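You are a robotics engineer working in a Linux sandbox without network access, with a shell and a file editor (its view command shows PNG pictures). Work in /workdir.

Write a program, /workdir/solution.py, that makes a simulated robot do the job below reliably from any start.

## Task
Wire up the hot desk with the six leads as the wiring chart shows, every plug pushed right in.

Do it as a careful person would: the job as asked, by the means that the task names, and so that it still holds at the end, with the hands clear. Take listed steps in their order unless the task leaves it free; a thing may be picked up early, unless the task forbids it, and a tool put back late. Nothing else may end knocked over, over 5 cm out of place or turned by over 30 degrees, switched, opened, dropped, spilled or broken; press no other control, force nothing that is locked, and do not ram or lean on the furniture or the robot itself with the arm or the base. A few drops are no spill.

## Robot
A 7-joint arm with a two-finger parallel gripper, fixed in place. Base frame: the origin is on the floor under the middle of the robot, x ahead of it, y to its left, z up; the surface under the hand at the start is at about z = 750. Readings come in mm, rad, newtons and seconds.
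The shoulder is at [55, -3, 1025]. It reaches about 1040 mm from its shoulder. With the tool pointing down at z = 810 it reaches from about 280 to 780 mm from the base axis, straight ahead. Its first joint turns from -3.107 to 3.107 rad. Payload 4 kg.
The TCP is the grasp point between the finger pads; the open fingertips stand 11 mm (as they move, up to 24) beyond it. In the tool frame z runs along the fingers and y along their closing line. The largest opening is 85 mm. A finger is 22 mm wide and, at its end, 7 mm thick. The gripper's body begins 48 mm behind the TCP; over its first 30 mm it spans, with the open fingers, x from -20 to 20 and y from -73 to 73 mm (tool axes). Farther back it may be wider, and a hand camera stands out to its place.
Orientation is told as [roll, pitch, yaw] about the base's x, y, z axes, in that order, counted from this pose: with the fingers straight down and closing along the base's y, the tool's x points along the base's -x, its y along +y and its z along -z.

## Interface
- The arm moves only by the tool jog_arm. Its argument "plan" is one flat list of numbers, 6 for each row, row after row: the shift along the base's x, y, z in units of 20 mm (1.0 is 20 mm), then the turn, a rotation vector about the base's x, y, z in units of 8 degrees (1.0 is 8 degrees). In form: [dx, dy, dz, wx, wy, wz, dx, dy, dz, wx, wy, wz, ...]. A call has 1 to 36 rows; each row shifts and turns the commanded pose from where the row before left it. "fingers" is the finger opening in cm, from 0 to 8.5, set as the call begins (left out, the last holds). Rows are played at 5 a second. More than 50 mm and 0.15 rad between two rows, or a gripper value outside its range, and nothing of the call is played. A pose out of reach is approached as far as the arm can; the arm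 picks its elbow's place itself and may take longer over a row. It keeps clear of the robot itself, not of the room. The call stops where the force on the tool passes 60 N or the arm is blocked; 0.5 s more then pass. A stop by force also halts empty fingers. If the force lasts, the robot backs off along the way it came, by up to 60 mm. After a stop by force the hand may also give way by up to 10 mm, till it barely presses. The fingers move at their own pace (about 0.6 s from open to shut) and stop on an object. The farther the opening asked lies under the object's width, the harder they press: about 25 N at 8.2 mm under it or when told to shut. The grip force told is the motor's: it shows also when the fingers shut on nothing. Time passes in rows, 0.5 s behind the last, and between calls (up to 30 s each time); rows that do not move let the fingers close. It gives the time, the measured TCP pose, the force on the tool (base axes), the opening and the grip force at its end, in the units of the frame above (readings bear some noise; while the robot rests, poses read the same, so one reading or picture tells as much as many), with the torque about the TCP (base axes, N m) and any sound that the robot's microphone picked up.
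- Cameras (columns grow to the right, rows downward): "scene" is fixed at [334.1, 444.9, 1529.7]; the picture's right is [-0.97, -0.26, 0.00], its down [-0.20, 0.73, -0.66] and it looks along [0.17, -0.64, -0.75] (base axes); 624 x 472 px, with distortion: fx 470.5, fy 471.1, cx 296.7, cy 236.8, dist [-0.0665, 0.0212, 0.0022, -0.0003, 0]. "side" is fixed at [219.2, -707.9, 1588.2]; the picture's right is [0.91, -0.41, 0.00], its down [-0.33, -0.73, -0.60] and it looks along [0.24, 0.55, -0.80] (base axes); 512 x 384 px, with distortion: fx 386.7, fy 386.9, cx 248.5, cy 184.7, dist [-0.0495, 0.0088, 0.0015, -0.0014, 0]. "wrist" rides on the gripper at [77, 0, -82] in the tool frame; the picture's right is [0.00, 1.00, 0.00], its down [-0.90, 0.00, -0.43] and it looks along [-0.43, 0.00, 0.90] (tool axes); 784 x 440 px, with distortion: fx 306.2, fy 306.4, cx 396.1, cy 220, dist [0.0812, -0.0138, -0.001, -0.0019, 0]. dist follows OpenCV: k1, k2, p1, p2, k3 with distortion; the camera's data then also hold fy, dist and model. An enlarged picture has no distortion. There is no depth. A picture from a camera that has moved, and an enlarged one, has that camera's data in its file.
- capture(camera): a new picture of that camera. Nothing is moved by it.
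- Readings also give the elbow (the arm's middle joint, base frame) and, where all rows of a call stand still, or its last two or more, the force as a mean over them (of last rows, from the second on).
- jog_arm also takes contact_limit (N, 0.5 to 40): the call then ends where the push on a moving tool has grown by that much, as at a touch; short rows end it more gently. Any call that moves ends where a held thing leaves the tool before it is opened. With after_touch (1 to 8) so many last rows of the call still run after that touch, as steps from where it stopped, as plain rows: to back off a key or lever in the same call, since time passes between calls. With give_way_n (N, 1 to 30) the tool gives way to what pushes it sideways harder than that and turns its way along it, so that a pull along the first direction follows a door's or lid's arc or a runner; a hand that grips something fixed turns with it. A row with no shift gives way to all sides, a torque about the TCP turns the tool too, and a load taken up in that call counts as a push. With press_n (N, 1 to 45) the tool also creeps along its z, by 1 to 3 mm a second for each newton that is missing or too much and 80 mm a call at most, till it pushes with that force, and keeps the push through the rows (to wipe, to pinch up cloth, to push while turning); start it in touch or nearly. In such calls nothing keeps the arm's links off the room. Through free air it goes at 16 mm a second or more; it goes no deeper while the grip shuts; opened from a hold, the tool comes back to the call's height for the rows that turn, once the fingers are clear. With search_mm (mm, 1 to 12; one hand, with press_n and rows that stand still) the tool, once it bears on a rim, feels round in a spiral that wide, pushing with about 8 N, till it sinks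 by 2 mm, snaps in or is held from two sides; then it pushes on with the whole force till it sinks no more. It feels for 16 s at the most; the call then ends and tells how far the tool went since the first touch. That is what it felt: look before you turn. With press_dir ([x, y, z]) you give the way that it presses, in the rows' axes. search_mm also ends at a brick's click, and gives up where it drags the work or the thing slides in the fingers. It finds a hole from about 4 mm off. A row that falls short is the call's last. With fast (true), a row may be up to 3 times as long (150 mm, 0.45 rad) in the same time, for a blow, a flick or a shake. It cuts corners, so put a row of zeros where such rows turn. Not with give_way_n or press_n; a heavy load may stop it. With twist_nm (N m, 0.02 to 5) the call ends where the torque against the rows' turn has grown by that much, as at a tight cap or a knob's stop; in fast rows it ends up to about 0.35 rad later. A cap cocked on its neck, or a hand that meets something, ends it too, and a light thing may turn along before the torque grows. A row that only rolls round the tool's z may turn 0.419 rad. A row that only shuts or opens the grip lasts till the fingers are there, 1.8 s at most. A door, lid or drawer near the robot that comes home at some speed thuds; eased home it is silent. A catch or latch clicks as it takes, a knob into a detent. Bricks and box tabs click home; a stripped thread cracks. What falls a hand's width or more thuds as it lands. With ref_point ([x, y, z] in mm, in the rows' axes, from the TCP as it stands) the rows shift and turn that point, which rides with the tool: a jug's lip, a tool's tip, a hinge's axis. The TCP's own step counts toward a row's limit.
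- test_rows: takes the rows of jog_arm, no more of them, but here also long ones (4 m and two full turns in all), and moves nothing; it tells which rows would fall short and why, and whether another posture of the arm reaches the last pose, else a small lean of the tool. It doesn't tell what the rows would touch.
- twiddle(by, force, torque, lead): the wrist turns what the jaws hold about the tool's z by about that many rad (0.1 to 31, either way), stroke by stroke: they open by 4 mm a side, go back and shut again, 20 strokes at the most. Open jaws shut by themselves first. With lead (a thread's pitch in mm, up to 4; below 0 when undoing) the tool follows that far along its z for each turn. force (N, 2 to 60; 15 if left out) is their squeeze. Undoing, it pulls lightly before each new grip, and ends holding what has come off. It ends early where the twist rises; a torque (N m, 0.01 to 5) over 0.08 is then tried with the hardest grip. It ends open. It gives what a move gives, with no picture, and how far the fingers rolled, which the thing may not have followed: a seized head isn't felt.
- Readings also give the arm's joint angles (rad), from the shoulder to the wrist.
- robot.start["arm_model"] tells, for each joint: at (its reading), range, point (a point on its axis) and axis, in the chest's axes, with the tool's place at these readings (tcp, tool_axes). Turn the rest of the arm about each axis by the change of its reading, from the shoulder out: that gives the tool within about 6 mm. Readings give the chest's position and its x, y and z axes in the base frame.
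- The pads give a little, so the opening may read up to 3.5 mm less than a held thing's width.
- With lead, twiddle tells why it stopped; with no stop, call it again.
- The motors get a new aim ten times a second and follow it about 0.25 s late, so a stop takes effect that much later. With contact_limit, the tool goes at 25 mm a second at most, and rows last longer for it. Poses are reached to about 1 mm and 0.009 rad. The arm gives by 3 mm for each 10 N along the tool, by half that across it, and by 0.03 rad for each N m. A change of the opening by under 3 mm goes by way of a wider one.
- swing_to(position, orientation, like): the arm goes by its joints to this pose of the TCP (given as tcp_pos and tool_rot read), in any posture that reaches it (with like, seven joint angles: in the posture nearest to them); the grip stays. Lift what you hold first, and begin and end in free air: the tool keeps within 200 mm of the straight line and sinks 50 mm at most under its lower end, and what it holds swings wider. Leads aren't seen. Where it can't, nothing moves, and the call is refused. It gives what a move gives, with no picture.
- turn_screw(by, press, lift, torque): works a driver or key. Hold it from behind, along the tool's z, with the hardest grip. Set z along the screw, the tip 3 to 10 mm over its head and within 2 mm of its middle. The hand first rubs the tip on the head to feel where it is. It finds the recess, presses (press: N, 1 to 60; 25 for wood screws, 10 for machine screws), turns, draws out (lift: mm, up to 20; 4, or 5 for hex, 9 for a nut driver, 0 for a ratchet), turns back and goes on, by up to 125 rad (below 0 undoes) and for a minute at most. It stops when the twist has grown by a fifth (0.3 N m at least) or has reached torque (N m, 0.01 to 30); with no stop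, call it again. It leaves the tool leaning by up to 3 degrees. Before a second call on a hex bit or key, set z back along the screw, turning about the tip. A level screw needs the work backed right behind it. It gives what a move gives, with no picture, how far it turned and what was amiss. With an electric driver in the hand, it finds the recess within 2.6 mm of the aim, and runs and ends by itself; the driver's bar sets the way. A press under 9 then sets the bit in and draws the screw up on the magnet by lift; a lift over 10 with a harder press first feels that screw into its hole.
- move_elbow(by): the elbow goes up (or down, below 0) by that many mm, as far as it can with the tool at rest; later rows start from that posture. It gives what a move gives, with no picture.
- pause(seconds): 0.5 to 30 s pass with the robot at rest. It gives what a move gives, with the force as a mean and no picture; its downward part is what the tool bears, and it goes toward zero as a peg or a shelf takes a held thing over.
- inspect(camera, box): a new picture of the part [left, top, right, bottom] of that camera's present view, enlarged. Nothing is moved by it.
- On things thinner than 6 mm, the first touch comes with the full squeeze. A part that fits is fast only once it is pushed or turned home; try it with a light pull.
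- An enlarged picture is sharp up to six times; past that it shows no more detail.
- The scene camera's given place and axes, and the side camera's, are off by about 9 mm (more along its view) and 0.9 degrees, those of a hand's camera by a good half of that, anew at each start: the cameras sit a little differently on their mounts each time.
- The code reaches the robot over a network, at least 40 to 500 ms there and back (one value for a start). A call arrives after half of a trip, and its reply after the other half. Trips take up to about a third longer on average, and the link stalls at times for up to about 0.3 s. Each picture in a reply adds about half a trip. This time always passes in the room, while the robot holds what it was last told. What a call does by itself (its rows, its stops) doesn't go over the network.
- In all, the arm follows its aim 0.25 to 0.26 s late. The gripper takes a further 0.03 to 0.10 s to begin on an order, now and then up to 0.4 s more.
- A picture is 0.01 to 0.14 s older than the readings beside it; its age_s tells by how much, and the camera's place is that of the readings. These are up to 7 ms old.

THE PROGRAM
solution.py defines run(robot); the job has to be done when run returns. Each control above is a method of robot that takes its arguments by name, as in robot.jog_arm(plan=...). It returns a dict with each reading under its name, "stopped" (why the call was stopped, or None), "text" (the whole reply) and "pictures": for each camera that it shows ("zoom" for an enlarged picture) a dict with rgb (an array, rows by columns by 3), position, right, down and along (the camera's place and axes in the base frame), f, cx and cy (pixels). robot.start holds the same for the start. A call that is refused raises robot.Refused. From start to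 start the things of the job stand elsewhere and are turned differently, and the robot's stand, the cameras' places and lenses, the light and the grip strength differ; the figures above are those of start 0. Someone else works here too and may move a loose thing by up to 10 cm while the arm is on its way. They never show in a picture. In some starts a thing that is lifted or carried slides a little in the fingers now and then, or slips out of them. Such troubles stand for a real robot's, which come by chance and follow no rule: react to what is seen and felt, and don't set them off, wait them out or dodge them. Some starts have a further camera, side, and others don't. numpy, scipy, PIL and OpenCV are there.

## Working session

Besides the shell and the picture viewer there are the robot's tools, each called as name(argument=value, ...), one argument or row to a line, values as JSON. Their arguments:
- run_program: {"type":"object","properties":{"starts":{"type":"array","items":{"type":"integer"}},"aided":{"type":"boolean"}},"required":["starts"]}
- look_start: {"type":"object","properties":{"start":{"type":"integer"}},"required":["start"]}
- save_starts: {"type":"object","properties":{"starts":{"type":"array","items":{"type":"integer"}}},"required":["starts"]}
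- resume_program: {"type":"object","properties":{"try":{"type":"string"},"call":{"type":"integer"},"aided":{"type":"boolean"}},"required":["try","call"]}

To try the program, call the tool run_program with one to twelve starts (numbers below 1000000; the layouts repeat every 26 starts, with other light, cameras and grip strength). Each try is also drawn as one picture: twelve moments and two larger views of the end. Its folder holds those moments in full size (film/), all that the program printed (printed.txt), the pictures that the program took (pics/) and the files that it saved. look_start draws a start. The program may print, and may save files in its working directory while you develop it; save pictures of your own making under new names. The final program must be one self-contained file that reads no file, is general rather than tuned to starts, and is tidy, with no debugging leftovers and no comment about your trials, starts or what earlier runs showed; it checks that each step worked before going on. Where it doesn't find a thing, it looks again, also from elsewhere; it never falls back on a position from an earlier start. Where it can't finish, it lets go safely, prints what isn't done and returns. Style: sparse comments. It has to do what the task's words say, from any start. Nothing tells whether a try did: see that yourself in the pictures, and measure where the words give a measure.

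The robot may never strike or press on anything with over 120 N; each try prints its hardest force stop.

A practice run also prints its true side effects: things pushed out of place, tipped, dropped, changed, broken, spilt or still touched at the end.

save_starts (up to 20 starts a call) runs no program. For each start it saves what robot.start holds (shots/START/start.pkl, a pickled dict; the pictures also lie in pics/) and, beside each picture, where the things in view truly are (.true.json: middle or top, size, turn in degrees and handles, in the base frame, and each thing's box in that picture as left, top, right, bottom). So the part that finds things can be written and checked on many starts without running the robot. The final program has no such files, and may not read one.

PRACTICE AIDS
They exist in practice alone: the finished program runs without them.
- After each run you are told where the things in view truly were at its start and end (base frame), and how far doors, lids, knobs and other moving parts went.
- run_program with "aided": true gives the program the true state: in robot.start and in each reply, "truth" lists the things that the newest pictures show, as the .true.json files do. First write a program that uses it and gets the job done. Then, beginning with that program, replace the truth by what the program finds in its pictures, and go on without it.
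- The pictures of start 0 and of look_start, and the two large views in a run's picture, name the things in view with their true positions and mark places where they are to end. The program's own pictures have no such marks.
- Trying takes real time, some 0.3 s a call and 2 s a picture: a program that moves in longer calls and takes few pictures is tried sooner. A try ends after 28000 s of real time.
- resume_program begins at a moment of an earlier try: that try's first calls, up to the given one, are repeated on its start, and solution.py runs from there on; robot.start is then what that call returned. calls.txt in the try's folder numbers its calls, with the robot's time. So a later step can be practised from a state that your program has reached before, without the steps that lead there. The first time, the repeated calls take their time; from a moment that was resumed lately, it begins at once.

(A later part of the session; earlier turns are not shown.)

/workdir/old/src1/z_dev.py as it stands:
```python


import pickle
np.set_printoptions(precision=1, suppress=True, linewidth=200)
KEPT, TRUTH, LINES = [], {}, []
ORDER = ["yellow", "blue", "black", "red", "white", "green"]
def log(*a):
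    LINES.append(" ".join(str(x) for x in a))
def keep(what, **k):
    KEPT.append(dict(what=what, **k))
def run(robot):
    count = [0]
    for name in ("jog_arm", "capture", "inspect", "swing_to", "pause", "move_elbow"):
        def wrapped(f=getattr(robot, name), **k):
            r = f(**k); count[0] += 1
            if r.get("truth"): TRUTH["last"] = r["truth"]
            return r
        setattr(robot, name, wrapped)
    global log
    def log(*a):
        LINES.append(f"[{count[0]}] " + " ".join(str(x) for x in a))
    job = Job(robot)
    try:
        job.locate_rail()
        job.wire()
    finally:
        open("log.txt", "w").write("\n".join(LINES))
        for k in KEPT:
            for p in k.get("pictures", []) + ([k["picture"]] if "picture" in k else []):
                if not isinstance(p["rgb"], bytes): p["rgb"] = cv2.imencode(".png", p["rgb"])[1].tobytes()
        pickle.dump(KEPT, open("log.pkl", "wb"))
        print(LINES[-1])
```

```bash
cd /workdir && ls && ls src runs | head -150 && wc -l src/*.py && cat build.sh
```

```text
base.py
build.sh
core.py
crop.py
data.py
dev.py
dv.py
ed.py
ev.pkl
fit0.py
kin.py
lg.sh
mont.py
old
pics
q0.npy
r2.py
rod.py
rough.pkl
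runs
short.py
shots
solution.py
src
st.py
start0
t1.py
t10.py
t11.py
t12.py
t13.py
t14.py
t15.py
t16.py
t17.py
t18.py
t2.py
t3.py
t4.py
t5.py
t6.py
t7.py
t8.py
t9.py
t_rail.py
v
runs:
003_start0
004_start0
005_start0
006_start0
007_start0
008_start0
009_start0
010_start0
011_start2
011_start5
011_start6
011_start8
012_start29
013_start10
013_start13
013_start17
013_start19
013_start20
013_start23
013_start24
013_start4
013_start5
013_start8
014_start17
015_start0
015_start2
015_start7
016_start0
016_start2
016_start7
017_start1
017_start10
017_start11
017_start12
017_start13
017_start14
017_start3
017_start4
017_start5
017_start6
017_start8
017_start9
018_start4
019_start11
019_start3
020_start15
020_start16
020_start17
020_start18
020_start19
020_start20
020_start21
020_start22
020_start23
020_start24
020_start25
020_start9
021_start0
021_start1
021_start14
021_start17
021_start2
021_start23
021_start3
021_start4
021_start5
021_start6
021_start7
021_start9
022_start0
022_start1
022_start2
022_start23
022_start3
022_start5
023_start0
023_start14
023_start17
023_start2
023_start23
023_start3
023_start5
023_start7
024_start14
024_start2
024_start23
024_start3
024_start5
024_start7

src:
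a_head.py
b_rail.py
c_leads.py
d_hand.py
m_arm.py
n_plan.py
p_job.py
z_common.py
z_dev.py
z_exp.py
z_res.py
  136 src/a_head.py
  127 src/b_rail.py
  234 src/c_leads.py
   83 src/d_hand.py
  109 src/m_arm.py
  286 src/n_plan.py
  328 src/p_job.py
   21 src/z_common.py
   29 src/z_dev.py
   59 src/z_exp.py
   29 src/z_res.py
 1441 total
cd /workdir; cat src/[a-y]_*.py > core.py; if [ "$1" = final ]; then cp core.py solution.py; else cat core.py ${1:-src/z_dev.py} > solution.py; fi
```

```bash
cd /workdir && cat src/p_job.py
```

```text
# ---------------------------------------------------------------- the job

SOCKET_VIEWS = ((-110, -260, 90, -25, 25), (-110, -150, 85, 25, 25), (-90, 0, 95, 0, 0),
                (-110, 130, 85, -30, 20), (-100, 230, 90, 30, 5), (-110, 380, 85, -10, 22))
# x, z and the ys of the tool for a survey; the later ones serve for another look
SURVEYS = ((-160, 240, (350, 150, -50, -250)), (-215, 270, (430, 240, 50, -140, -330)),
           (-130, 200, (400, 240, 80, -80, -240, -360)))
# where else to try, sideways and up, when a plug's tip meets the socket's rim
NUDGES = ((0, 0), (0, 2.5), (0, -2.5), (-2, 1), (2, 1), (0, 5))
# how much the fingers may brush other cords, from the best way to the last resort
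SLACKS = (0, 3, 8, 20)


class Job:
    def __init__(self, robot):
        self.robot, self.arm = robot, Arm(robot)
        self.wired, self.held_at, self.snaps = set(), {}, 0
        self.setbacks = {colour: 0 for colour in CHART}
        self.pulled = {colour: [] for colour in CHART}

    def take_posture(self):
        """Swings to the posture of the arm that serves the whole rail."""
        arm = self.arm
        shoulder = arm.frame.from_base(arm.shoulder)
        for distance in (470, 510, 440):
            place = np.array([-170, shoulder[1] - np.sqrt(max(distance ** 2 - (shoulder[0] + 170) ** 2, 1e4)), 230])
            x, y, _ = arm.frame.to_base(place) - arm.shoulder
            bearing = np.arctan2(y, x)
            like = [bearing + 0.3, 0.45, 0.45, 1.6, 2.7, -1.15, 0.4 - bearing + np.radians(arm.frame.yaw)]
            try:
                arm.swing(place, hand(0, 0), [float(angle) for angle in like])
            except self.robot.Refused:
                arm.move(place, hand(0, 0))
                continue
            log("POSTURE", np.round(arm.reading["joint angles"], 2).tolist())
            if arm.in_posture():
                return

    def travel(self, place, axes, **options):
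        """A move through free air. An arm that has slid into another posture is first raised and swung back."""
        arm = self.arm
        for attempt in range(3):
            if attempt == 2 or (attempt and arm.reading["stopped"]) or not arm.in_posture():
                x, y, _ = arm.pose()[0]
                log("SWING BACK", arm.pose()[0], np.round(arm.reading["joint angles"], 2).tolist())
                arm.move([min(x, -150), y, 250])
                self.take_posture()
            if arm.move(place, axes, **options):
                return True
        return False

    def locate_rail(self):
        """Finds the rail roughly with a fixed camera, then exactly by its sockets."""
        arm, fixed = self.arm, [name for name in ("scene", "side") if name in self.robot.start["pictures"]]
        pictures = [self.robot.start["pictures"]["scene"]]
        for attempt in range(3):
            arm.frame, match = find_rail([View(picture, Frame()) for picture in pictures], np.arange(-75, 76, 3.0))
            self.take_posture()
            pictures = []
            for x, y, z, yaw, lean in SOCKET_VIEWS:
                place = np.array([x - 12 * attempt, y + 20 * attempt, z], float)
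                while place[1] < 0 and not arm.reaches(place, hand(yaw, lean)):
                    place[1] += 10
                self.travel(place, hand(yaw, lean), rest=3)
                pictures.append(arm.picture())
            frame, mount, agreeing = calibrate(pictures, arm.frame)
            log("cal", round(match, 2), frame.origin, round(frame.yaw, 2), mount[:3], np.degrees(mount[3:]), agreeing, "shoulder", frame.from_base(arm.shoulder))
            if agreeing >= 12:
                arm.frame, arm.mount = frame, mount
                keep("cal", frame=(*arm.frame.origin, arm.frame.yaw), mount=arm.mount, start={k: v for k, v in self.robot.start.items() if k != "pictures"})
                return True
            self.travel([-190, 420 - 200 * attempt, 300], hand(0, 0))
            pictures = [arm.picture(name) for name in fixed]
        return False

    def view_from(self, x, y, z):
        """A view down on the desk; the wrist leans toward the shoulder where the arm is too short."""
        arm = self.arm
        shoulder = arm.frame.from_base(arm.shoulder)
        place, side = np.array([max(x, shoulder[0] + 295), y, z], float), np.sign(y - shoulder[1])
        for inward, roll in itertools.product(range(0, 300, 20), range(0, 31, 5)):
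            pose = place - [0, side * inward, 0], turn(roll=side * roll) @ FINGERS_DOWN
            if arm.stretch(*pose) < 700:
                break
        self.travel(*pose, rest=1, fingers=85)
        return arm.look()

    def survey(self, kind=0):
        x, z, ys = SURVEYS[kind]
        views = [self.view_from(x, y, z) for y in (ys if self.arm.pose()[0][1] > 50 else ys[::-1])]
        keep("survey", pictures=[v.picture for v in views], wired=set(self.wired), call=COUNT[0], frame=(*self.arm.frame.origin, self.arm.frame.yaw), mount=self.arm.mount)
        desk = Desk(Survey(views), self.arm, self.wired, set(self.held_at))
        if desk.wired != self.wired or desk.lodged: log("CAME OUT", self.wired - desk.wired, "LODGED", desk.lodged)
        log("survey", sum(k["what"] == "survey" for k in KEPT) - 1, *[f"{c}:" + str([(int(p.centre[0]), int(p.centre[1]), int(p.yaw), round(p.score, 2)) for p in P]).replace(" ", "") for c, P in desk.plugs.items() if desk.empty(c)])
        self.wired = desk.wired
        return desk

    def take(self, grip):
        """Brings the fingers down and closes them; False if they didn't get down or hold nothing."""
        arm, along, on_cord = self.arm, grip.axes[:, 2], grip.width < 6
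        over = grip.place - along * 13 / -along[2]
        aside, opening = (0, grip.opening) if grip.aside is None else (grip.aside, 2)
        if not self.travel(grip.place + aside - along * HOVER, grip.axes, fingers=opening):
            return False
        if not arm.follow([(over + aside, grip.axes), (over, grip.axes)], step=5, wait=1, rest=1, contact_limit=4):
            log("STOPPED ABOVE", arm.pose()[0] - over)
            if np.linalg.norm(arm.pose()[0] - over) > 4:
                return False
        arm.correct(grip.place - UP * 0.8 * on_cord, grip.axes, step=3, wait=3 * (opening < grip.opening), rest=1,
                    fingers=grip.opening, contact_limit=4)
        miss = arm.pose()[0] - grip.place
        if miss[2] > (5 if on_cord else 3):
            log("LANDED HIGH", miss)
            return False
        arm.grip(0)
        log("take err", miss, "open", arm.reading["opening"], "of", grip.width, arm.force())
        return arm.reading["opening"] > 1.2

    def holds(self, width):
        return abs(self.arm.reading["opening"] - width) < 1.2

    def let_go(self, opening):
        """Opens the fingers and draws them straight out, then up and away from the rail."""
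        arm = self.arm
        place, axes = arm.aimed()
        out = place - axes[:, 2] * max(30, 85 - place[2])
        away = np.array([min(out[0], LANE), out[1], max(out[2], 130)])
        if not arm.follow([(out, axes), (away, axes)], step=20, wait=3, fingers=opening):
            arm.move(away, axes, step=20)

    def drag(self, pull):
        """Drags a plug into the open, by its body or its cord."""
        arm = self.arm
        if self.take(pull.grip):
            lifted = arm.aimed()[0] + UP * DRAG_Z, arm.aimed()[1]
            arm.follow([lifted, (pull.place + UP * DRAG_Z, pull.axes)], step=4, rest=1, contact_limit=2.5)
            log("dragged", arm.pose()[0] - pull.place, arm.reading["opening"], arm.force())
        self.let_go(pull.grip.opening)

    def push(self, way, limit):
        """Pushes toward the rail; whether something snapped home."""
        self.arm.sounds = ""
        self.arm.shift([way, 0, 0], step=1.5, rest=1, contact_limit=limit)
        return "snap" in self.arm.sounds

    def enter(self, hold, grip, name):
        """Pushes a held plug into its socket from just before it; whether its tip went in."""
        arm, tip = self.arm, SOCKETS[name][1].tip
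        for left, up in NUDGES:
            before = hold.tool_pose(seat(name) + [-tip - 5, left, up])
            if left or up:
                arm.correct(*before, step=8, rest=1)
            arm.settle(*before)
            if not self.holds(grip.width):
                break
            snapped = self.push(tip + 13, 15)
            log("push", name, (left, up), "at", hold.plug_centre(*arm.pose()) - seat(name), arm.force(), repr(arm.sounds))
            if snapped or hold.plug_centre(*arm.pose())[0] > seat(name)[0] - tip + 5.5:
                return True
            arm.correct(*before, step=6)
        return False

    def rock(self, name):
        """Lifts the sagging end of a held plug by steps, under a steady push; whether it snapped home."""
        arm, tilt = self.arm, 0
        for angle in (0, -4, -8, -12, -16, -20, -6, 4):
            place, axes = tilted(*arm.pose(), socket_place(name) + [3, 0, 0], angle - tilt)
            if arm.reaches(place, axes) and clears_fixtures(place - [3, 0, 0], axes, SOCKETS[name][1].width):
                arm.sounds, tilt, p0 = "", angle, arm.pose()[0]
                arm.correct(place, axes, step=4, wait=2, rest=1, press_n=19, press_dir=arm.frame.axes[:, 0].tolist())
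                arm.aim = arm.base_pose()
                log("   rock", angle, arm.pose()[0] - place, arm.force(), arm.reading["opening"], repr(arm.sounds))
                if "snap" in arm.sounds or arm.reading["opening"] < 2:
                    break
        return "snap" in arm.sounds

    def learn_offset(self, hold, name):
        """Uses a seated plug to correct where the rail is thought to be."""
        self.snaps += 1
        off = hold.plug_centre(*self.arm.pose())[1] - SOCKETS[name][0]
        self.arm.slide_frame(np.clip(off, -2, 2) / min(self.snaps + 0.3, 3))

    def take_in_socket(self, name, out=0, sags=()):
        """Takes a plug in its socket as it was held on the way in, but deeper; whether the fingers hold it.

        The plug may stand out by some way, and sag by about the first of the angles that the hand has room for."""
        arm, (place, axes), width = self.arm, self.held_at[name], SOCKETS[name][1].width
        place, axes = arm.frame.from_base(place) - [3 + out, 0, 0], arm.frame.axes.T @ axes
        deeper = [tilted(place - UP * (3 + out / 4), axes, socket_place(name), sag) for sag in (*sags, 0)]
        place, axes = next(((at, turned) for at, turned in deeper if arm.reaches(at, turned)
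                            and clears_fixtures(at + [4, 0, 0], turned, width + 13)), (place, axes))
        if not (self.travel(place - axes[:, 2] * 36, axes, fingers=width + 13)
                and arm.move(place, step=5, wait=2, rest=1, contact_limit=6)):
            return False
        arm.correct(place, axes, rest=3, fingers=0)
        if arm.reading["opening"] < 2:
            self.wired.discard(name)
            del self.held_at[name]
        return self.holds(width)

    def press_again(self, name):
        """Presses a plug that went in once more; whether it is there and moves no farther."""
        arm, home = self.arm, False
        if self.take_in_socket(name):
            start = arm.pose()[0]
            snapped = self.push(10, 14)
            log("press", name, arm.pose()[0] - start, arm.force(), arm.reading["opening"], arm.sounds)
            home = snapped or arm.pose()[0][0] - start[0] < 2.5
            if snapped: log("WAS LOOSE", name)
        if not home: log("LOOSE", name, arm.pose()[0], arm.reading["opening"])
        self.let_go(SOCKETS[name][1].width + 9)
        return home

    def lay_down(self, desk, plug, hold, name):
        """Sets a plug that is held before its socket on a free spot, for a fresh grip."""
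        arm = self.arm
        for spot in desk.resting_places(plug, name):
            path = [hold.tool_pose(np.r_[spot[:2], z]) for z in (CARRY_Z, spot[2] + 18, spot[2] + 1)]
            if arm.can_follow(path):
                arm.shift([-8, 0, CARRY_Z - hold.plug_centre(*arm.aimed())[2]])
                arm.follow(path[:2], step=16)
                arm.move(*path[2], step=4, contact_limit=5)
                return

    def refit(self, desk, name):
        """Works home a plug that is stuck short of it, or else draws it out and lays it down."""
        arm, kind = self.arm, SOCKETS[name][1]
        taken = self.take_in_socket(name, kind.tip - 6, (12, 6))
        log("REFIT", name, taken, arm.reading["opening"])
        if taken and self.rock(name):
            self.wired.add(name)
        elif taken and self.holds(kind.width):
            plug = Plug(COLOUR[name], seat(name) - [3, 0, 0], 0.0)
            hold = Hold(plug, *arm.pose())
            arm.shift([-kind.tip - 8, 0, 0], step=3, rest=1)
            self.lay_down(desk, plug, hold, name)
        elif self.setbacks[COLOUR[name]] > 4:
            self.held_at.pop(name, None)
        self.let_go(kind.width + 9)

    def plug_in(self, desk, plug, grip, name):
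        """Takes a plug from the desk to its socket and pushes it home."""
        arm, entered = self.arm, False
        if self.take(grip) and self.holds(grip.width):
            hold = Hold(plug, *arm.pose())
            place, axes = hold.tool_pose(seat(name))
            self.held_at[name] = arm.frame.to_base(place), arm.frame.axes @ axes
            carried = arm.follow(carry_path(plug, hold, name, grip.aside), step=20, rest=1)
            entered = carried and self.enter(hold, grip, name)
            if entered and "snap" not in arm.sounds:
                # a plug that is wedged askew lines itself up in a loose grip
                arm.correct(*arm.pose(), rest=2, fingers=grip.width - 0.5)
                arm.grip(0)
                self.push(13, 18)
                log("push", name, "again at", hold.plug_centre(*arm.pose()) - seat(name), arm.force(), repr(arm.sounds))
            if entered and "snap" in arm.sounds:
                self.wired.add(name)
                self.held_at[name] = arm.base_pose()
                self.learn_offset(hold, name)
            elif not entered and arm.reading["opening"] > 2:
                self.lay_down(desk, plug, hold, name)
        self.let_go(grip.opening)
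        if entered and name not in self.wired:
            self.refit(desk, name)

    def try_plugging(self, desk, colour, slack):
        for plug, name in desk.pairs(colour):
            grip = desk.grasp(plug, name, slack + 2 * max(len(self.pulled[colour]) - 1, 0))
            if grip:
                log("PLUG", colour, plug.centre[:2], round(plug.yaw), name, "lean", round(np.degrees(np.arccos(-grip.axes[2, 2]))), "opening", grip.opening, "slack", slack, "" if grip.aside is None else f"aside {grip.aside}")
                self.plug_in(desk, plug, grip, name)
                if name in self.wired:
                    self.setbacks[colour], self.pulled[colour] = 0, []
                else:
                    log("SETBACK")
                    self.setbacks[colour] += 1
                return True
        return False

    def try_dragging(self, desk, colour, slack):
        for plug, name in desk.pairs(colour):
            pull = desk.pull(plug, name, slack, self.pulled[colour])
            if pull:
                log("PULL", colour, plug.centre[:2], round(plug.yaw), desk.blocks(plug), DBG["pull"], "slack", slack)
                self.pulled[colour].append(pull)
                self.drag(pull)
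                return True
        return False

    def work_on(self, desk, colour, slack):
        """Does the next thing for a lead, with a drag after every two failed tries; False if there is no way."""
        ways = [self.try_plugging, self.try_dragging]
        if self.setbacks[colour] >= 2 * (len(self.pulled[colour]) + 1):
            ways = [self.try_dragging] + [self.try_plugging] * (slack == SLACKS[-1])
        return any(way(desk, colour, slack) for way in ways)

    def advance(self, desk, order):
        """Does the next thing, for an early lead of the order if that takes little brushing; False if it can't."""
        order = sorted(order, key=lambda colour: (self.setbacks[colour] + len(self.pulled[colour])) // 4)
        ways = sorted((tier + 1.2 * (rank > 0), rank, colour, slack)
                      for tier, slack in enumerate(SLACKS) for rank, colour in enumerate(order))
        return any(self.work_on(desk, colour, slack) for _, _, colour, slack in ways)

    def wire(self):
        """Plugs in all the leads, presses each plug once more and looks them over; gives the sockets not done."""
        looks, presses, unchecked = 0, 0, set(SOCKETS)
        for _ in range(70):
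            desk = self.survey(looks % len(SURVEYS))
            if desk.lodged:
                self.setbacks[COLOUR[desk.lodged[0]]] += 1
                self.refit(desk, desk.lodged[0])
                continue
            order = desk.order()
            log("order", order, "looks", looks)
            if not order and (not unchecked or presses == 4):
                break
            if not order:
                names = [name for name in SOCKETS if name in unchecked][::1 if self.arm.pose()[0][1] > 50 else -1]
                unchecked, presses = {name for name in names if not self.press_again(name)}, presses + 1
            elif (desk.all_found(order[0]) or looks >= len(SURVEYS) - 1) and self.advance(desk, order):
                looks, unchecked = 0, set(SOCKETS)
            elif looks < 2 * len(SURVEYS):
                looks += 1
            else:
                break
        return set(SOCKETS) - self.wired or unchecked
```

```bash
cd /workdir && cat src/z_exp.py src/z_dev.py; for d in runs/024_start*; do echo == $d; cut -c1-170 $d/log.txt | tail -32; done | head -150
```

```text
import pickle, time
np.set_printoptions(precision=1, suppress=True, linewidth=200, legacy="1.25")
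KEPT, LINES, COUNT, SPENT = [], [], [0], {}
def log(*a):
    LINES.append(f"[{COUNT[0]}] " + " ".join(str(x) for x in a))
def keep(what, **k):
    KEPT.append(dict(what=what, **k))
def run(robot):
    last = [robot.start]
    for name in ("jog_arm", "capture", "inspect", "swing_to", "pause", "move_elbow"):
        def wrapped(f=getattr(robot, name), name=name, **k):
            t = time.time(); r = f(**k); COUNT[0] += 1; last[0] = r
            SPENT[name] = round(SPENT.get(name, 0) + time.time() - t, 1)
            return r
        setattr(robot, name, wrapped)
    job, t0 = Job(robot), time.time()
    try:
        if job.locate_rail():
            experiment(job)
    finally:
        log("wired", len(job.wired), "pulls", sum("PULL" in l for l in LINES), "setbacks", sum("SETBACK" in l for l in LINES), "out", sum("CAME" in l for l in LINES), "real", round(time.time() - t0), SPENT, "t", last[0].get("t"))
        open("log.txt", "w").write("\n".join(LINES))
        for k in KEPT:
            for p in k.get("pictures", []) + ([k["picture"]] if "picture" in k else []):
                if not isinstance(p["rgb"], bytes): p["rgb"] = cv2.imencode(".png", p["rgb"])[1].tobytes()
        pickle.dump(KEPT, open("log.pkl", "wb"))
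        print(LINES[-1])

def experiment(job):
    arm = job.arm
    desk = job.survey()
    pick = int(round(arm.frame.origin[1] / 50) + round(arm.frame.yaw / 45) + round(arm.frame.origin[0] / 50))
    names = ["DOCK AUDIO", "SPEAKER AUDIO"] if pick % 2 else ["SPEAKER AUDIO", "DOCK AUDIO"]
    for colour in ("green", ["black", "white", "blue", "red"][pick % 4]):
        opts = [(p, min(CHART[colour], key=lambda n: abs(SOCKETS[n][0] - p.centre[1])) if colour != "green" else names[0]) for p in desk.plugs[colour]]
        opts = [(p, n, desk.grasp(p, n, 0)) for p, n in opts]
        opts = [o for o in opts if o[2]]
        if not opts: continue
        plug, name, grip = opts[0]
        log("EXP", colour, name, "lean", round(np.degrees(np.arccos(-grip.axes[2, 2]))))
        job.plug_in(desk, plug, grip, name)
        tip = SOCKETS[name][1].tip
        for inside in (tip - 1, tip - 5, 6, 5):
            if name not in job.wired or not job.take_in_socket(name): break
            p0 = arm.pose()
            arm.move(p0[0] - [tip + 6, 0, 0], step=3, rest=2)
            arm.correct(p0[0] - [tip - inside, 0, 0], p0[1], step=2, rest=2)
            log("TRIAL", name, inside, arm.pose()[0] - p0[0])
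            job.wired.discard(name)
            job.let_go(grip.opening)
            if inside == 6:
                desk = job.survey()
                log("   lodged", desk.lodged)
            job.refit(desk, name)
            log("RESULT", name, inside, name in job.wired)
        if name in job.wired: job.press_again(name)
        desk = job.survey()


import pickle, time
np.set_printoptions(precision=1, suppress=True, linewidth=200, legacy="1.25")
KEPT, LINES, COUNT, SPENT = [], [], [0], {}
def log(*a):
    LINES.append(f"[{COUNT[0]}] " + " ".join(str(x) for x in a))
def keep(what, **k):
    KEPT.append(dict(what=what, **k))
def run(robot):
    last = [robot.start]
    for name in ("jog_arm", "capture", "inspect", "swing_to", "pause", "move_elbow"):
        def wrapped(f=getattr(robot, name), name=name, **k):
            t = time.time(); r = f(**k); COUNT[0] += 1; last[0] = r
            SPENT[name] = round(SPENT.get(name, 0) + time.time() - t, 1)
            return r
        setattr(robot, name, wrapped)
    job, t0 = Job(robot), time.time()
    try:
        if job.locate_rail():
            job.wire()
    finally:
        log("wired", len(job.wired), "pulls", sum("PULL" in l for l in LINES), "setbacks", sum("SETBACK" in l for l in LINES), "out", sum("CAME" in l for l in LINES), "real", round(time.time() - t0), SPENT, "t", last[0].get("t"))
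        open("log.txt", "w").write("\n".join(LINES))
        for k in KEPT:
            for p in k.get("pictures", []) + ([k["picture"]] if "picture" in k else []):
                if not isinstance(p["rgb"], bytes): p["rgb"] = cv2.imencode(".png", p["rgb"])[1].tobytes()
        pickle.dump(KEPT, open("log.pkl", "wb"))
        print(LINES[-1])
== runs/024_start14
[1] POSTURE [-0.32, 0.47, 0.56, 1.52, 2.88, -1.22, 0.93]
[13] cal 0.86 [ 607.3 -125.3  749.9] -0.06 [-0.1  5.1 -1.6] [ 0.3  0.8 -0.2] 19 shoulder [-549.1  119.8  274.8]
[21] survey 0 black:[(-87,201,-14,0.86),(-73,263,-13,0.82)] blue:[(-76,108,28,0.85),(-44,52,28,0.84)] yellow:[(-188,350,-11,0.78),(-200,287,-10,0.73)] white:[(-118,-346,3
[21] EXP green DOCK AUDIO lean 15
[24] short: stopped in row 6: the force on the tool changed  [-98.   -9.6  26.4] [0.3, 0.79, 0.82, 2.07, 1.87, -0.53, 0.98]
[25] take err [-0.2  0.8 -0.1] open 10.2 of 10 [-0.  -0.2  0.8]
[29] push DOCK AUDIO (0, 0) at [ 2.7  0.3 -0.9] [-8.4  0.9  1.1] 'snap'
[35] TRIAL DOCK AUDIO 13 [-4.6 -0.4  0.2]
[39] REFIT DOCK AUDIO True 9.6
[40]    rock 0 [ 5.1  0.  -0.8] [-11.7   1.6   5.4] 9.6 'snap'
[41] RESULT DOCK AUDIO 13 True
[43] short: stopped in row 10: the force on the tool changed [-17.1 -49.9  69.8] [0.1, 0.8, 0.76, 1.72, 2.17, -0.77, 1.14]
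[47] short: stopped in row 8: the force on the tool changed  [-20.1 -49.8  62.6] [0.1, 0.82, 0.76, 1.7, 2.19, -0.78, 1.11]
[47] press DOCK AUDIO [ 2.3  0.  -0.7] [ 1.5  1.  -0.8] 10.0 
[56] survey 1 black:[(-87,201,-14,0.86),(-73,264,-13,0.83)] blue:[(-76,108,31,0.86),(-45,52,31,0.84)] yellow:[(-188,350,-11,0.78),(-200,287,-8,0.74)] white:[(-118,-346,30
[56] EXP white READER USB lean 20
[60] take err [ 0.6 -0.3  1. ] open 16.0 of 16 [-0.2  0.1  0. ]
[62] short: stopped in row 16: the force on the tool changed [ -21.7 -173.2   65.5] [-0.2, 0.87, 0.72, 1.58, 2.08, -0.86, 1.39]
[62] push READER USB (0, 0) at [ 0.6 -0.1  0. ] [-1.6 -0.  -1.4] 'snap'
[68] TRIAL READER USB 8 [-4.5 -0.   0.5]
[72] REFIT READER USB True 15.9
[73]    rock 0 [ 5.1 -0.3  0.2] [-11.3   4.4   1.9] 15.9 'snap'
[74] RESULT READER USB 8 True
[76] short: stopped in row 11: the force on the tool changed [ -18.5 -174.3   68. ] [-0.18, 0.87, 0.74, 1.58, 2.04, -0.86, 1.41]
[80] short: stopped in row 8: the force on the tool changed  [ -24.5 -173.4   65.5] [-0.19, 0.88, 0.75, 1.57, 2.08, -0.88, 1.38]
[80] press READER USB [ 0.6 -0.2 -0.6] [ 0.2 -0.7 -1.2] 15.8 
[89] survey 2 black:[(-87,201,-14,0.86),(-73,264,-13,0.81)] blue:[(-76,108,31,0.86),(-44,51,28,0.84)] yellow:[(-188,350,-11,0.79),(-200,287,-10,0.75)] white:[(-135,-265,-
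[89] wired 2 pulls 0 setbacks 0 out 0 real 295 {'swing_to': 8.4, 'jog_arm': 212.1, 'capture': 35.6} t None
== runs/024_start2
[1] POSTURE [0.91, 0.46, 0.61, 1.54, 2.86, -1.22, 0.55]
[13] cal 0.87 [517.1 411.8 749.9] 45.01 [-2.3  4.3  1.8] [0.1 0.3 0. ] 21 shoulder [-618.5   28.6  275. ]
[21] survey 0 black:[(-102,252,-27,0.81),(-74,309,-25,0.78)] blue:[(-101,150,0,0.85),(-104,86,-3,0.85)] yellow:[(-197,394,30,0.85),(-165,338,28,0.82)] white:[(-135,-347,7
[21] EXP green DOCK AUDIO lean 15
[25] take err [ 0.7 -0.5  0.1] open 10.1 of 10 [ 0.1 -0.1 -0. ]
[28] short: stopped in row 19: the force on the tool changed [-18.9 -50.2  62.7] [1.08, 0.9, 0.81, 1.56, 2.19, -0.84, 0.86]
[28] push DOCK AUDIO (0, 0) at [ 1.6 -0.2 -1.2] [ 0.8  0.1 -1.5] 'snap'
[34] TRIAL DOCK AUDIO 13 [-4.5  0.1 -0.7]
[38] REFIT DOCK AUDIO True 9.8
[39]    rock 0 [ 4.8 -0.4  0.5] [-12.5   1.6   3.7] 9.8 'snap'
[40] RESULT DOCK AUDIO 13 True
[42] short: stopped in row 11: the force on the tool changed [-16.5 -50.1  67.5] [1.06, 0.88, 0.77, 1.55, 2.23, -0.82, 0.84]
[46] short: stopped in row 7: the force on the tool changed  [-21.5 -49.9  62.2] [1.07, 0.88, 0.77, 1.56, 2.24, -0.81, 0.82]
[46] press DOCK AUDIO [ 0.4  0.1 -0.6] [-0.8  0.7  0. ] 10.1 
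[55] survey 1 black:[(-102,252,-27,0.82),(-74,309,-25,0.78)] blue:[(-103,86,-3,0.86),(-100,150,0,0.85)] yellow:[(-197,394,30,0.86),(-165,338,28,0.83)] white:[(-135,-347,8
[55] EXP red DOCK VIDEO lean 15
[59] take err [1.2 0.1 0.1] open 20.5 of 20 [-0.1 -0.1  0.1]
[61] push DOCK VIDEO (0, 0) at [ 0.8  0.1 -0.6] [-12.7  -0.4   2.4] 'snap'
[67] TRIAL DOCK VIDEO 8 [-5.2 -0.2  0.4]
[71] REFIT DOCK VIDEO True 20.2
[72]    rock 0 [ 5.7 -0.2 -0.1] [-12.    1.4   3.8] 20.2 'snap'
[73] RESULT DOCK VIDEO 8 True
[75] short: stopped in row 10: the force on the tool changed [-16.5 -99.5  66. ] [0.95, 0.88, 0.73, 1.51, 2.25, -0.83, 0.89]
[79] short: stopped in row 8: the force on the tool changed  [ -20.4 -100.1   60.6] [0.94, 0.9, 0.73, 1.51, 2.26, -0.84, 0.87]
[79] press DOCK VIDEO [0.4 0.1 0.4] [-1.3 -1.1 -0.6] 20.5 
[88] survey 2 black:[(-102,252,-27,0.78),(-74,310,-25,0.78)] blue:[(-104,86,-4,0.86),(-100,150,-1,0.85)] yellow:[(-197,395,30,0.85),(-165,338,28,0.82)] white:[(-147,-285,
[88] wired 2 pulls 0 setbacks 0 out 0 real 282 {'swing_to': 8.9, 'jog_arm': 204.6, 'capture': 39.4} t None
== runs/024_start23
[1] POSTURE [0.8, 0.49, 0.61, 1.51, 2.85, -1.23, 0.67]
[13] cal 0.75 [552.9 376.8 749.9] 44.96 [-6.   2.   4.4] [-0.1 -0.4 -0.2] 15 shoulder [-609.9   80.3  274.9]
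[21] survey 0 black:[(-57,163,-18,0.85),(-35,223,-20,0.84)] blue:[(-160,7,4,0.87),(-156,-56,4,0.86)] yellow:[(-28,429,-7,0.84),(-37,366,-8,0.81)] white:[(-37,-275,-20,0.8
[21] EXP green SPEAKER AUDIO lean 20
[25] take err [-0.1  0.2  0.2] open 10.2 of 10 [ 0.  -0.2  0. ]
[27] short: stopped in row 20: the force on the tool changed [ -21.4 -253.6   63.2] [0.55, 1.01, 0.77, 1.28, 2.05, -0.98, 1.26]
[27] push SPEAKER AUDIO (0, 0) at [ 1.6 -0.6 -1.2] [-1.3 -0.6 -0.1] 'snap'
[33] TRIAL SPEAKER AUDIO 13 [-5.1 -0.3 -1.1]
[37] REFIT SPEAKER AUDIO True 9.7
[38]    rock 0 [ 5.9 -0.1  0.4] [-11.8   3.7   1.2] 9.7 'snap'
[39] RESULT SPEAKER AUDIO 13 True
[41] short: stopped in row 11: the force on the tool changed [ -19.1 -254.9   69.1] [0.57, 1.02, 0.82, 1.29, 2.01, -1.0, 1.28]
[45] short: stopped in row 7: the force on the tool changed  [ -23.8 -253.    63.3] [0.56, 1.02, 0.81, 1.28, 2.04, -1.01, 1.26]
[45] press SPEAKER AUDIO [ 0.4 -0.1  0.2] [-0.6  0.1 -0.2] 10.3 
[54] survey 1 black:[(-57,162,-21,0.83),(-35,223,-18,0.82)] blue:[(-161,7,3,0.86),(-155,-56,5,0.83)] yellow:[(-28,430,-7,0.84),(-37,366,-8,0.81)] white:[(-60,-335,-21,0.8
[54] EXP black OUTLET POWER lean 15
[58] take err [-0.5  0.2 -0.2] open 11.9 of 12 [-0.1 -0.1  0.3]
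[61] push OUTLET POWER (0, 0) at [ 1.5 -0.  -0.4] [-12.4  -1.2   3.5] 'snap'
[67] TRIAL OUTLET POWER 9 [-4.9 -0.1  0.6]
[71] REFIT OUTLET POWER True 11.3
[72]    rock 0 [5.2 0.1 0.2] [-11.7  -2.2   4. ] 11.3 'snap'
[73] RESULT OUTLET POWER 9 True
[75] short: stopped in row 11: the force on the tool changed [-17.3 173.8  66.5] [1.48, 0.94, 0.94, 1.56, 2.16, -0.85, 0.55]
[79] short: stopped in row 7: the force on the tool changed  [-22.8 174.4  59.6] [1.47, 0.95, 0.92, 1.56, 2.17, -0.84, 0.55]
[79] press OUTLET POWER [ 0.  -0.1  0.2] [-0.2 -0.2 -0.1] 11.6 
[88] survey 2 black:[(-33,223,-14,0.81)] blue:[(-160,7,4,0.87),(-155,-56,5,0.84)] yellow:[(-28,430,-7,0.85),(-36,366,-7,0.81)] white:[(-60,-335,-21,0.87),(-38,-276,-21,0.
[88] wired 2 pulls 0 setbacks 0 out 0 real 300 {'swing_to': 8.2, 'jog_arm': 211.0, 'capture': 37.4} t None
== runs/024_start3
[1] POSTURE [-0.2, 0.47, 0.62, 1.54, 2.85, -1.23, 0.86]
[13] cal 0.81 [ 606.4 -275.1  749.8] -0.01 [ 2.5  0.3 -2.6] [-0.2  0.   0.4] 21 shoulder [-551.3  272.7  275.1]
[21] survey 0 black:[(-176,204,-27,0.71),(-147,261,-27,0.7)] blue:[(-105,121,3,0.86),(-100,58,4,0.84)] yellow:[(-58,308,-10,0.82),(-46,371,-10,0.82)] white:[(-65,-321,33,
[21] EXP green SPEAKER AUDIO lean 20
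[25] take err [ 1.9 -0.4  0.1] open 10.0 of 10 [-0.2 -0.1  0. ]
[31] push SPEAKER AUDIO (0, 0) at [ 1.5 -0.6 -1.4] [-13.5   4.5   1.4] 'snap'
[37] TRIAL SPEAKER AUDIO 13 [-5.6  0.3  0.1]
[41] REFIT SPEAKER AUDIO True 9.8
[42]    rock 0 [ 5.7 -0.4  0.3] [-11.7   7.    5.2] 9.8 'snap'
[43] RESULT SPEAKER AUDIO 13 True
[45] short: stopped in row 10: the force on the tool changed [ -18.3 -253.2   71.4] [-0.69, 1.15, 0.66, 0.82, 2.17, -1.19, 1.27]
[49] short: stopped in row 8: the force on the tool changed  [ -22.  -253.3   63.5] [-0.7, 1.18, 0.67, 0.78, 2.18, -1.22, 1.26]
[49] press SPEAKER AUDIO [ 0.6  0.1 -0.6] [-0.2 -0.1 -0.2] 10.0 
[58] survey 1 black:[(-177,203,-28,0.68),(-147,261,-28,0.67)] blue:[(-106,121,4,0.86),(-100,58,4,0.84)] yellow:[(-59,308,-11,0.82),(-46,371,-10,0.82)] white:[(-65,-321,33
[58] EXP blue OUTLET DATA lean 15
[62] take err [ 0.8 -0.9  1.2] open 14.3 of 14 [ 0.2 -0.2  0.1]
[64] push OUTLET DATA (0, 0) at [ 1.4 -0.  -0.2] [-12.2   1.6   2.2] 'snap'
[70] TRIAL OUTLET DATA 12 [-4.8  0.4  0. ]
[74] REFIT OUTLET DATA True 14.4
[75]    rock 0 [ 5.3 -0.6 -0.1] [-11.5   1.    3.8] 14.4 'snap'
[76] RESULT OUTLET DATA 12 True
[78] short: stopped in row 10: the force on the tool changed [-16.3 226.7  70.8] [0.33, 0.72, 0.67, 1.82, 2.27, -0.62, 0.86]
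[82] short: stopped in row 7: the force on the tool changed  [-21.4 226.5  64.7] [0.33, 0.72, 0.66, 1.84, 2.26, -0.6, 0.87]
[82] press OUTLET DATA [ 0.1  0.  -0.1] [-1.3  0.9  1. ] 14.4 
[91] survey 2 black:[(-148,261,-27,0.68),(-177,204,-27,0.66)] blue:[(-90,58,-41,0.87)] yellow:[(-59,308,-10,0.82),(-46,371,-10,0.82)] white:[(-64,-321,33,0.85),(-102,-270
[91] wired 2 pulls 0 setbacks 0 out 0 real 323 {'swing_to': 9.2, 'jog_arm': 240.5, 'capture': 38.9} t None
== runs/024_start5
[1] POSTURE [-0.9, 0.46, 0.55, 1.53, 2.89, -1.22, 0.74]
[13] cal 0.81 [ 340.9 -517.7  749.9] -44.98 [ 3.8 -2.  -2.6] [ 0.1 -0.2  0.1] 20 shoulder [-567.8  163.4  274.9]
[21] survey 0 black:[(-54,249,18,0.81),(-75,310,18,0.76)] blue:[(-63,88,21,0.84),(-37,29,20,0.82)] yellow:[(-28,373,11,0.82),(-41,437,13,0.82)] white:[(-140,-354,23,0.8),
[21] EXP green SPEAKER AUDIO lean 20
[25] take err [1.1 0.  0.7] open 10.2 of 10 [-0.  -0.  -0.2]
[27] push SPEAKER AUDIO (0, 0) at [ 1.   0.3 -1.1] [-12.4   1.6   0.4] 'snap'
[33] TRIAL SPEAKER AUDIO 13 [-5.2 -0.5 -0.9]
[37] REFIT SPEAKER AUDIO True 10.0
[38]    rock 0 [ 5.3 -0.5  0.7] [-11.3   3.3   3.5] 10.0 'snap'
[39] RESULT SPEAKER AUDIO 13 True
[41] short: stopped in row 10: the force on the tool changed [ -18.7 -252.    72.3] [-1.23, 1.0, 0.68, 1.21, 2.14, -1.01, 1.32]
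[45] short: stopped in row 7: the force on the tool changed  [ -23.7 -253.2   63.9] [-1.24, 1.01, 0.68, 1.21, 2.14, -1.02, 1.34]
[45] press SPEAKER AUDIO [ 0.8  0.4 -0.1] [-1.8  1.4  1. ] 10.0 
[54] survey 1 black:[(-54,250,18,0.82),(-75,310,18,0.77)] blue:[(-63,89,23,0.85),(-37,29,20,0.82)] yellow:[(-28,374,13,0.82),(-41,437,13,0.82)] white:[(-140,-354,23,0.81)
[54] EXP black OUTLET POWER lean 15
[58] take err [ 1.2 -1.2 -0.4] open 11.7 of 12 [ 0.2 -0.4  1.1]
[61] push OUTLET POWER (0, 0) at [ 1.7  0.2 -0.7] [-12.7  -0.9   3. ] 'snap'
[67] TRIAL OUTLET POWER 9 [-4.6 -0.1  0.1]
[71] REFIT OUTLET POWER True 11.2
[72]    rock 0 [ 4.9 -0.1  0.2] [-12.5   0.2   1.9] 11.2 'snap'
[73] RESULT OUTLET POWER 9 True
[75] short: stopped in row 10: the force on the tool changed [-16.8 173.7  72.7] [-0.34, 0.75, 0.69, 1.77, 2.3, -0.64, 0.7]
[79] short: stopped in row 8: the force on the tool changed  [-20.8 174.   62.1] [-0.33, 0.77, 0.69, 1.77, 2.3, -0.64, 0.69]
[79] press OUTLET POWER [0.3 0.1 0.3] [-0.2  0.6  0.1] 11.4 
[88] survey 2 black:[(-75,310,24,0.8)] blue:[(-63,89,23,0.86),(-38,29,21,0.82)] yellow:[(-28,373,11,0.83),(-41,437,13,0.82)] white:[(-140,-354,23,0.82),(-168,-297,23,0.8)
[88] wired 2 pulls 0 setbacks 0 out 0 real 304 {'swing_to': 9.4, 'jog_arm': 214.7, 'capture': 37.0} t None
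== runs/024_start7
[1] POSTURE [-0.22, 0.48, 0.62, 1.52, 2.85, -1.23, 0.9]
[13] cal 0.79 [ 606.9 -175.2  749.9] -0.02 [4.5 3.  2.3] [-0.1 -0.   0.2] 18 shoulder [-548.8  170.   274.9]
[21] survey 0 black:[(-65,179,20,0.87),(-87,239,20,0.86)] blue:[(-132,67,33,0.88),(-154,130,31,0.86)] yellow:[(-60,353,-8,0.85),(-49,416,-10,0.84)] white:[(-80,-345,8,0.8
[21] EXP green SPEAKER AUDIO lean 20
[25] take err [ 0.5  1.1 -0.2] open 9.8 of 10 [-0.1  0.1  0. ]
[27] push SPEAKER AUDIO (0, 0) at [ 1.  -0.  -0.4] [-13.1   4.8   1.1] 'snap'
[33] TRIAL SPEAKER AUDIO 13 [-5.  -0.4 -0.8]
[37] REFIT SPEAKER AUDIO True 9.9
[38]    rock 0 [ 5.7 -0.4  0.1] [-11.    6.8   5.6] 9.9 'snap'
[39] RESULT SPEAKER AUDIO 13 True
```

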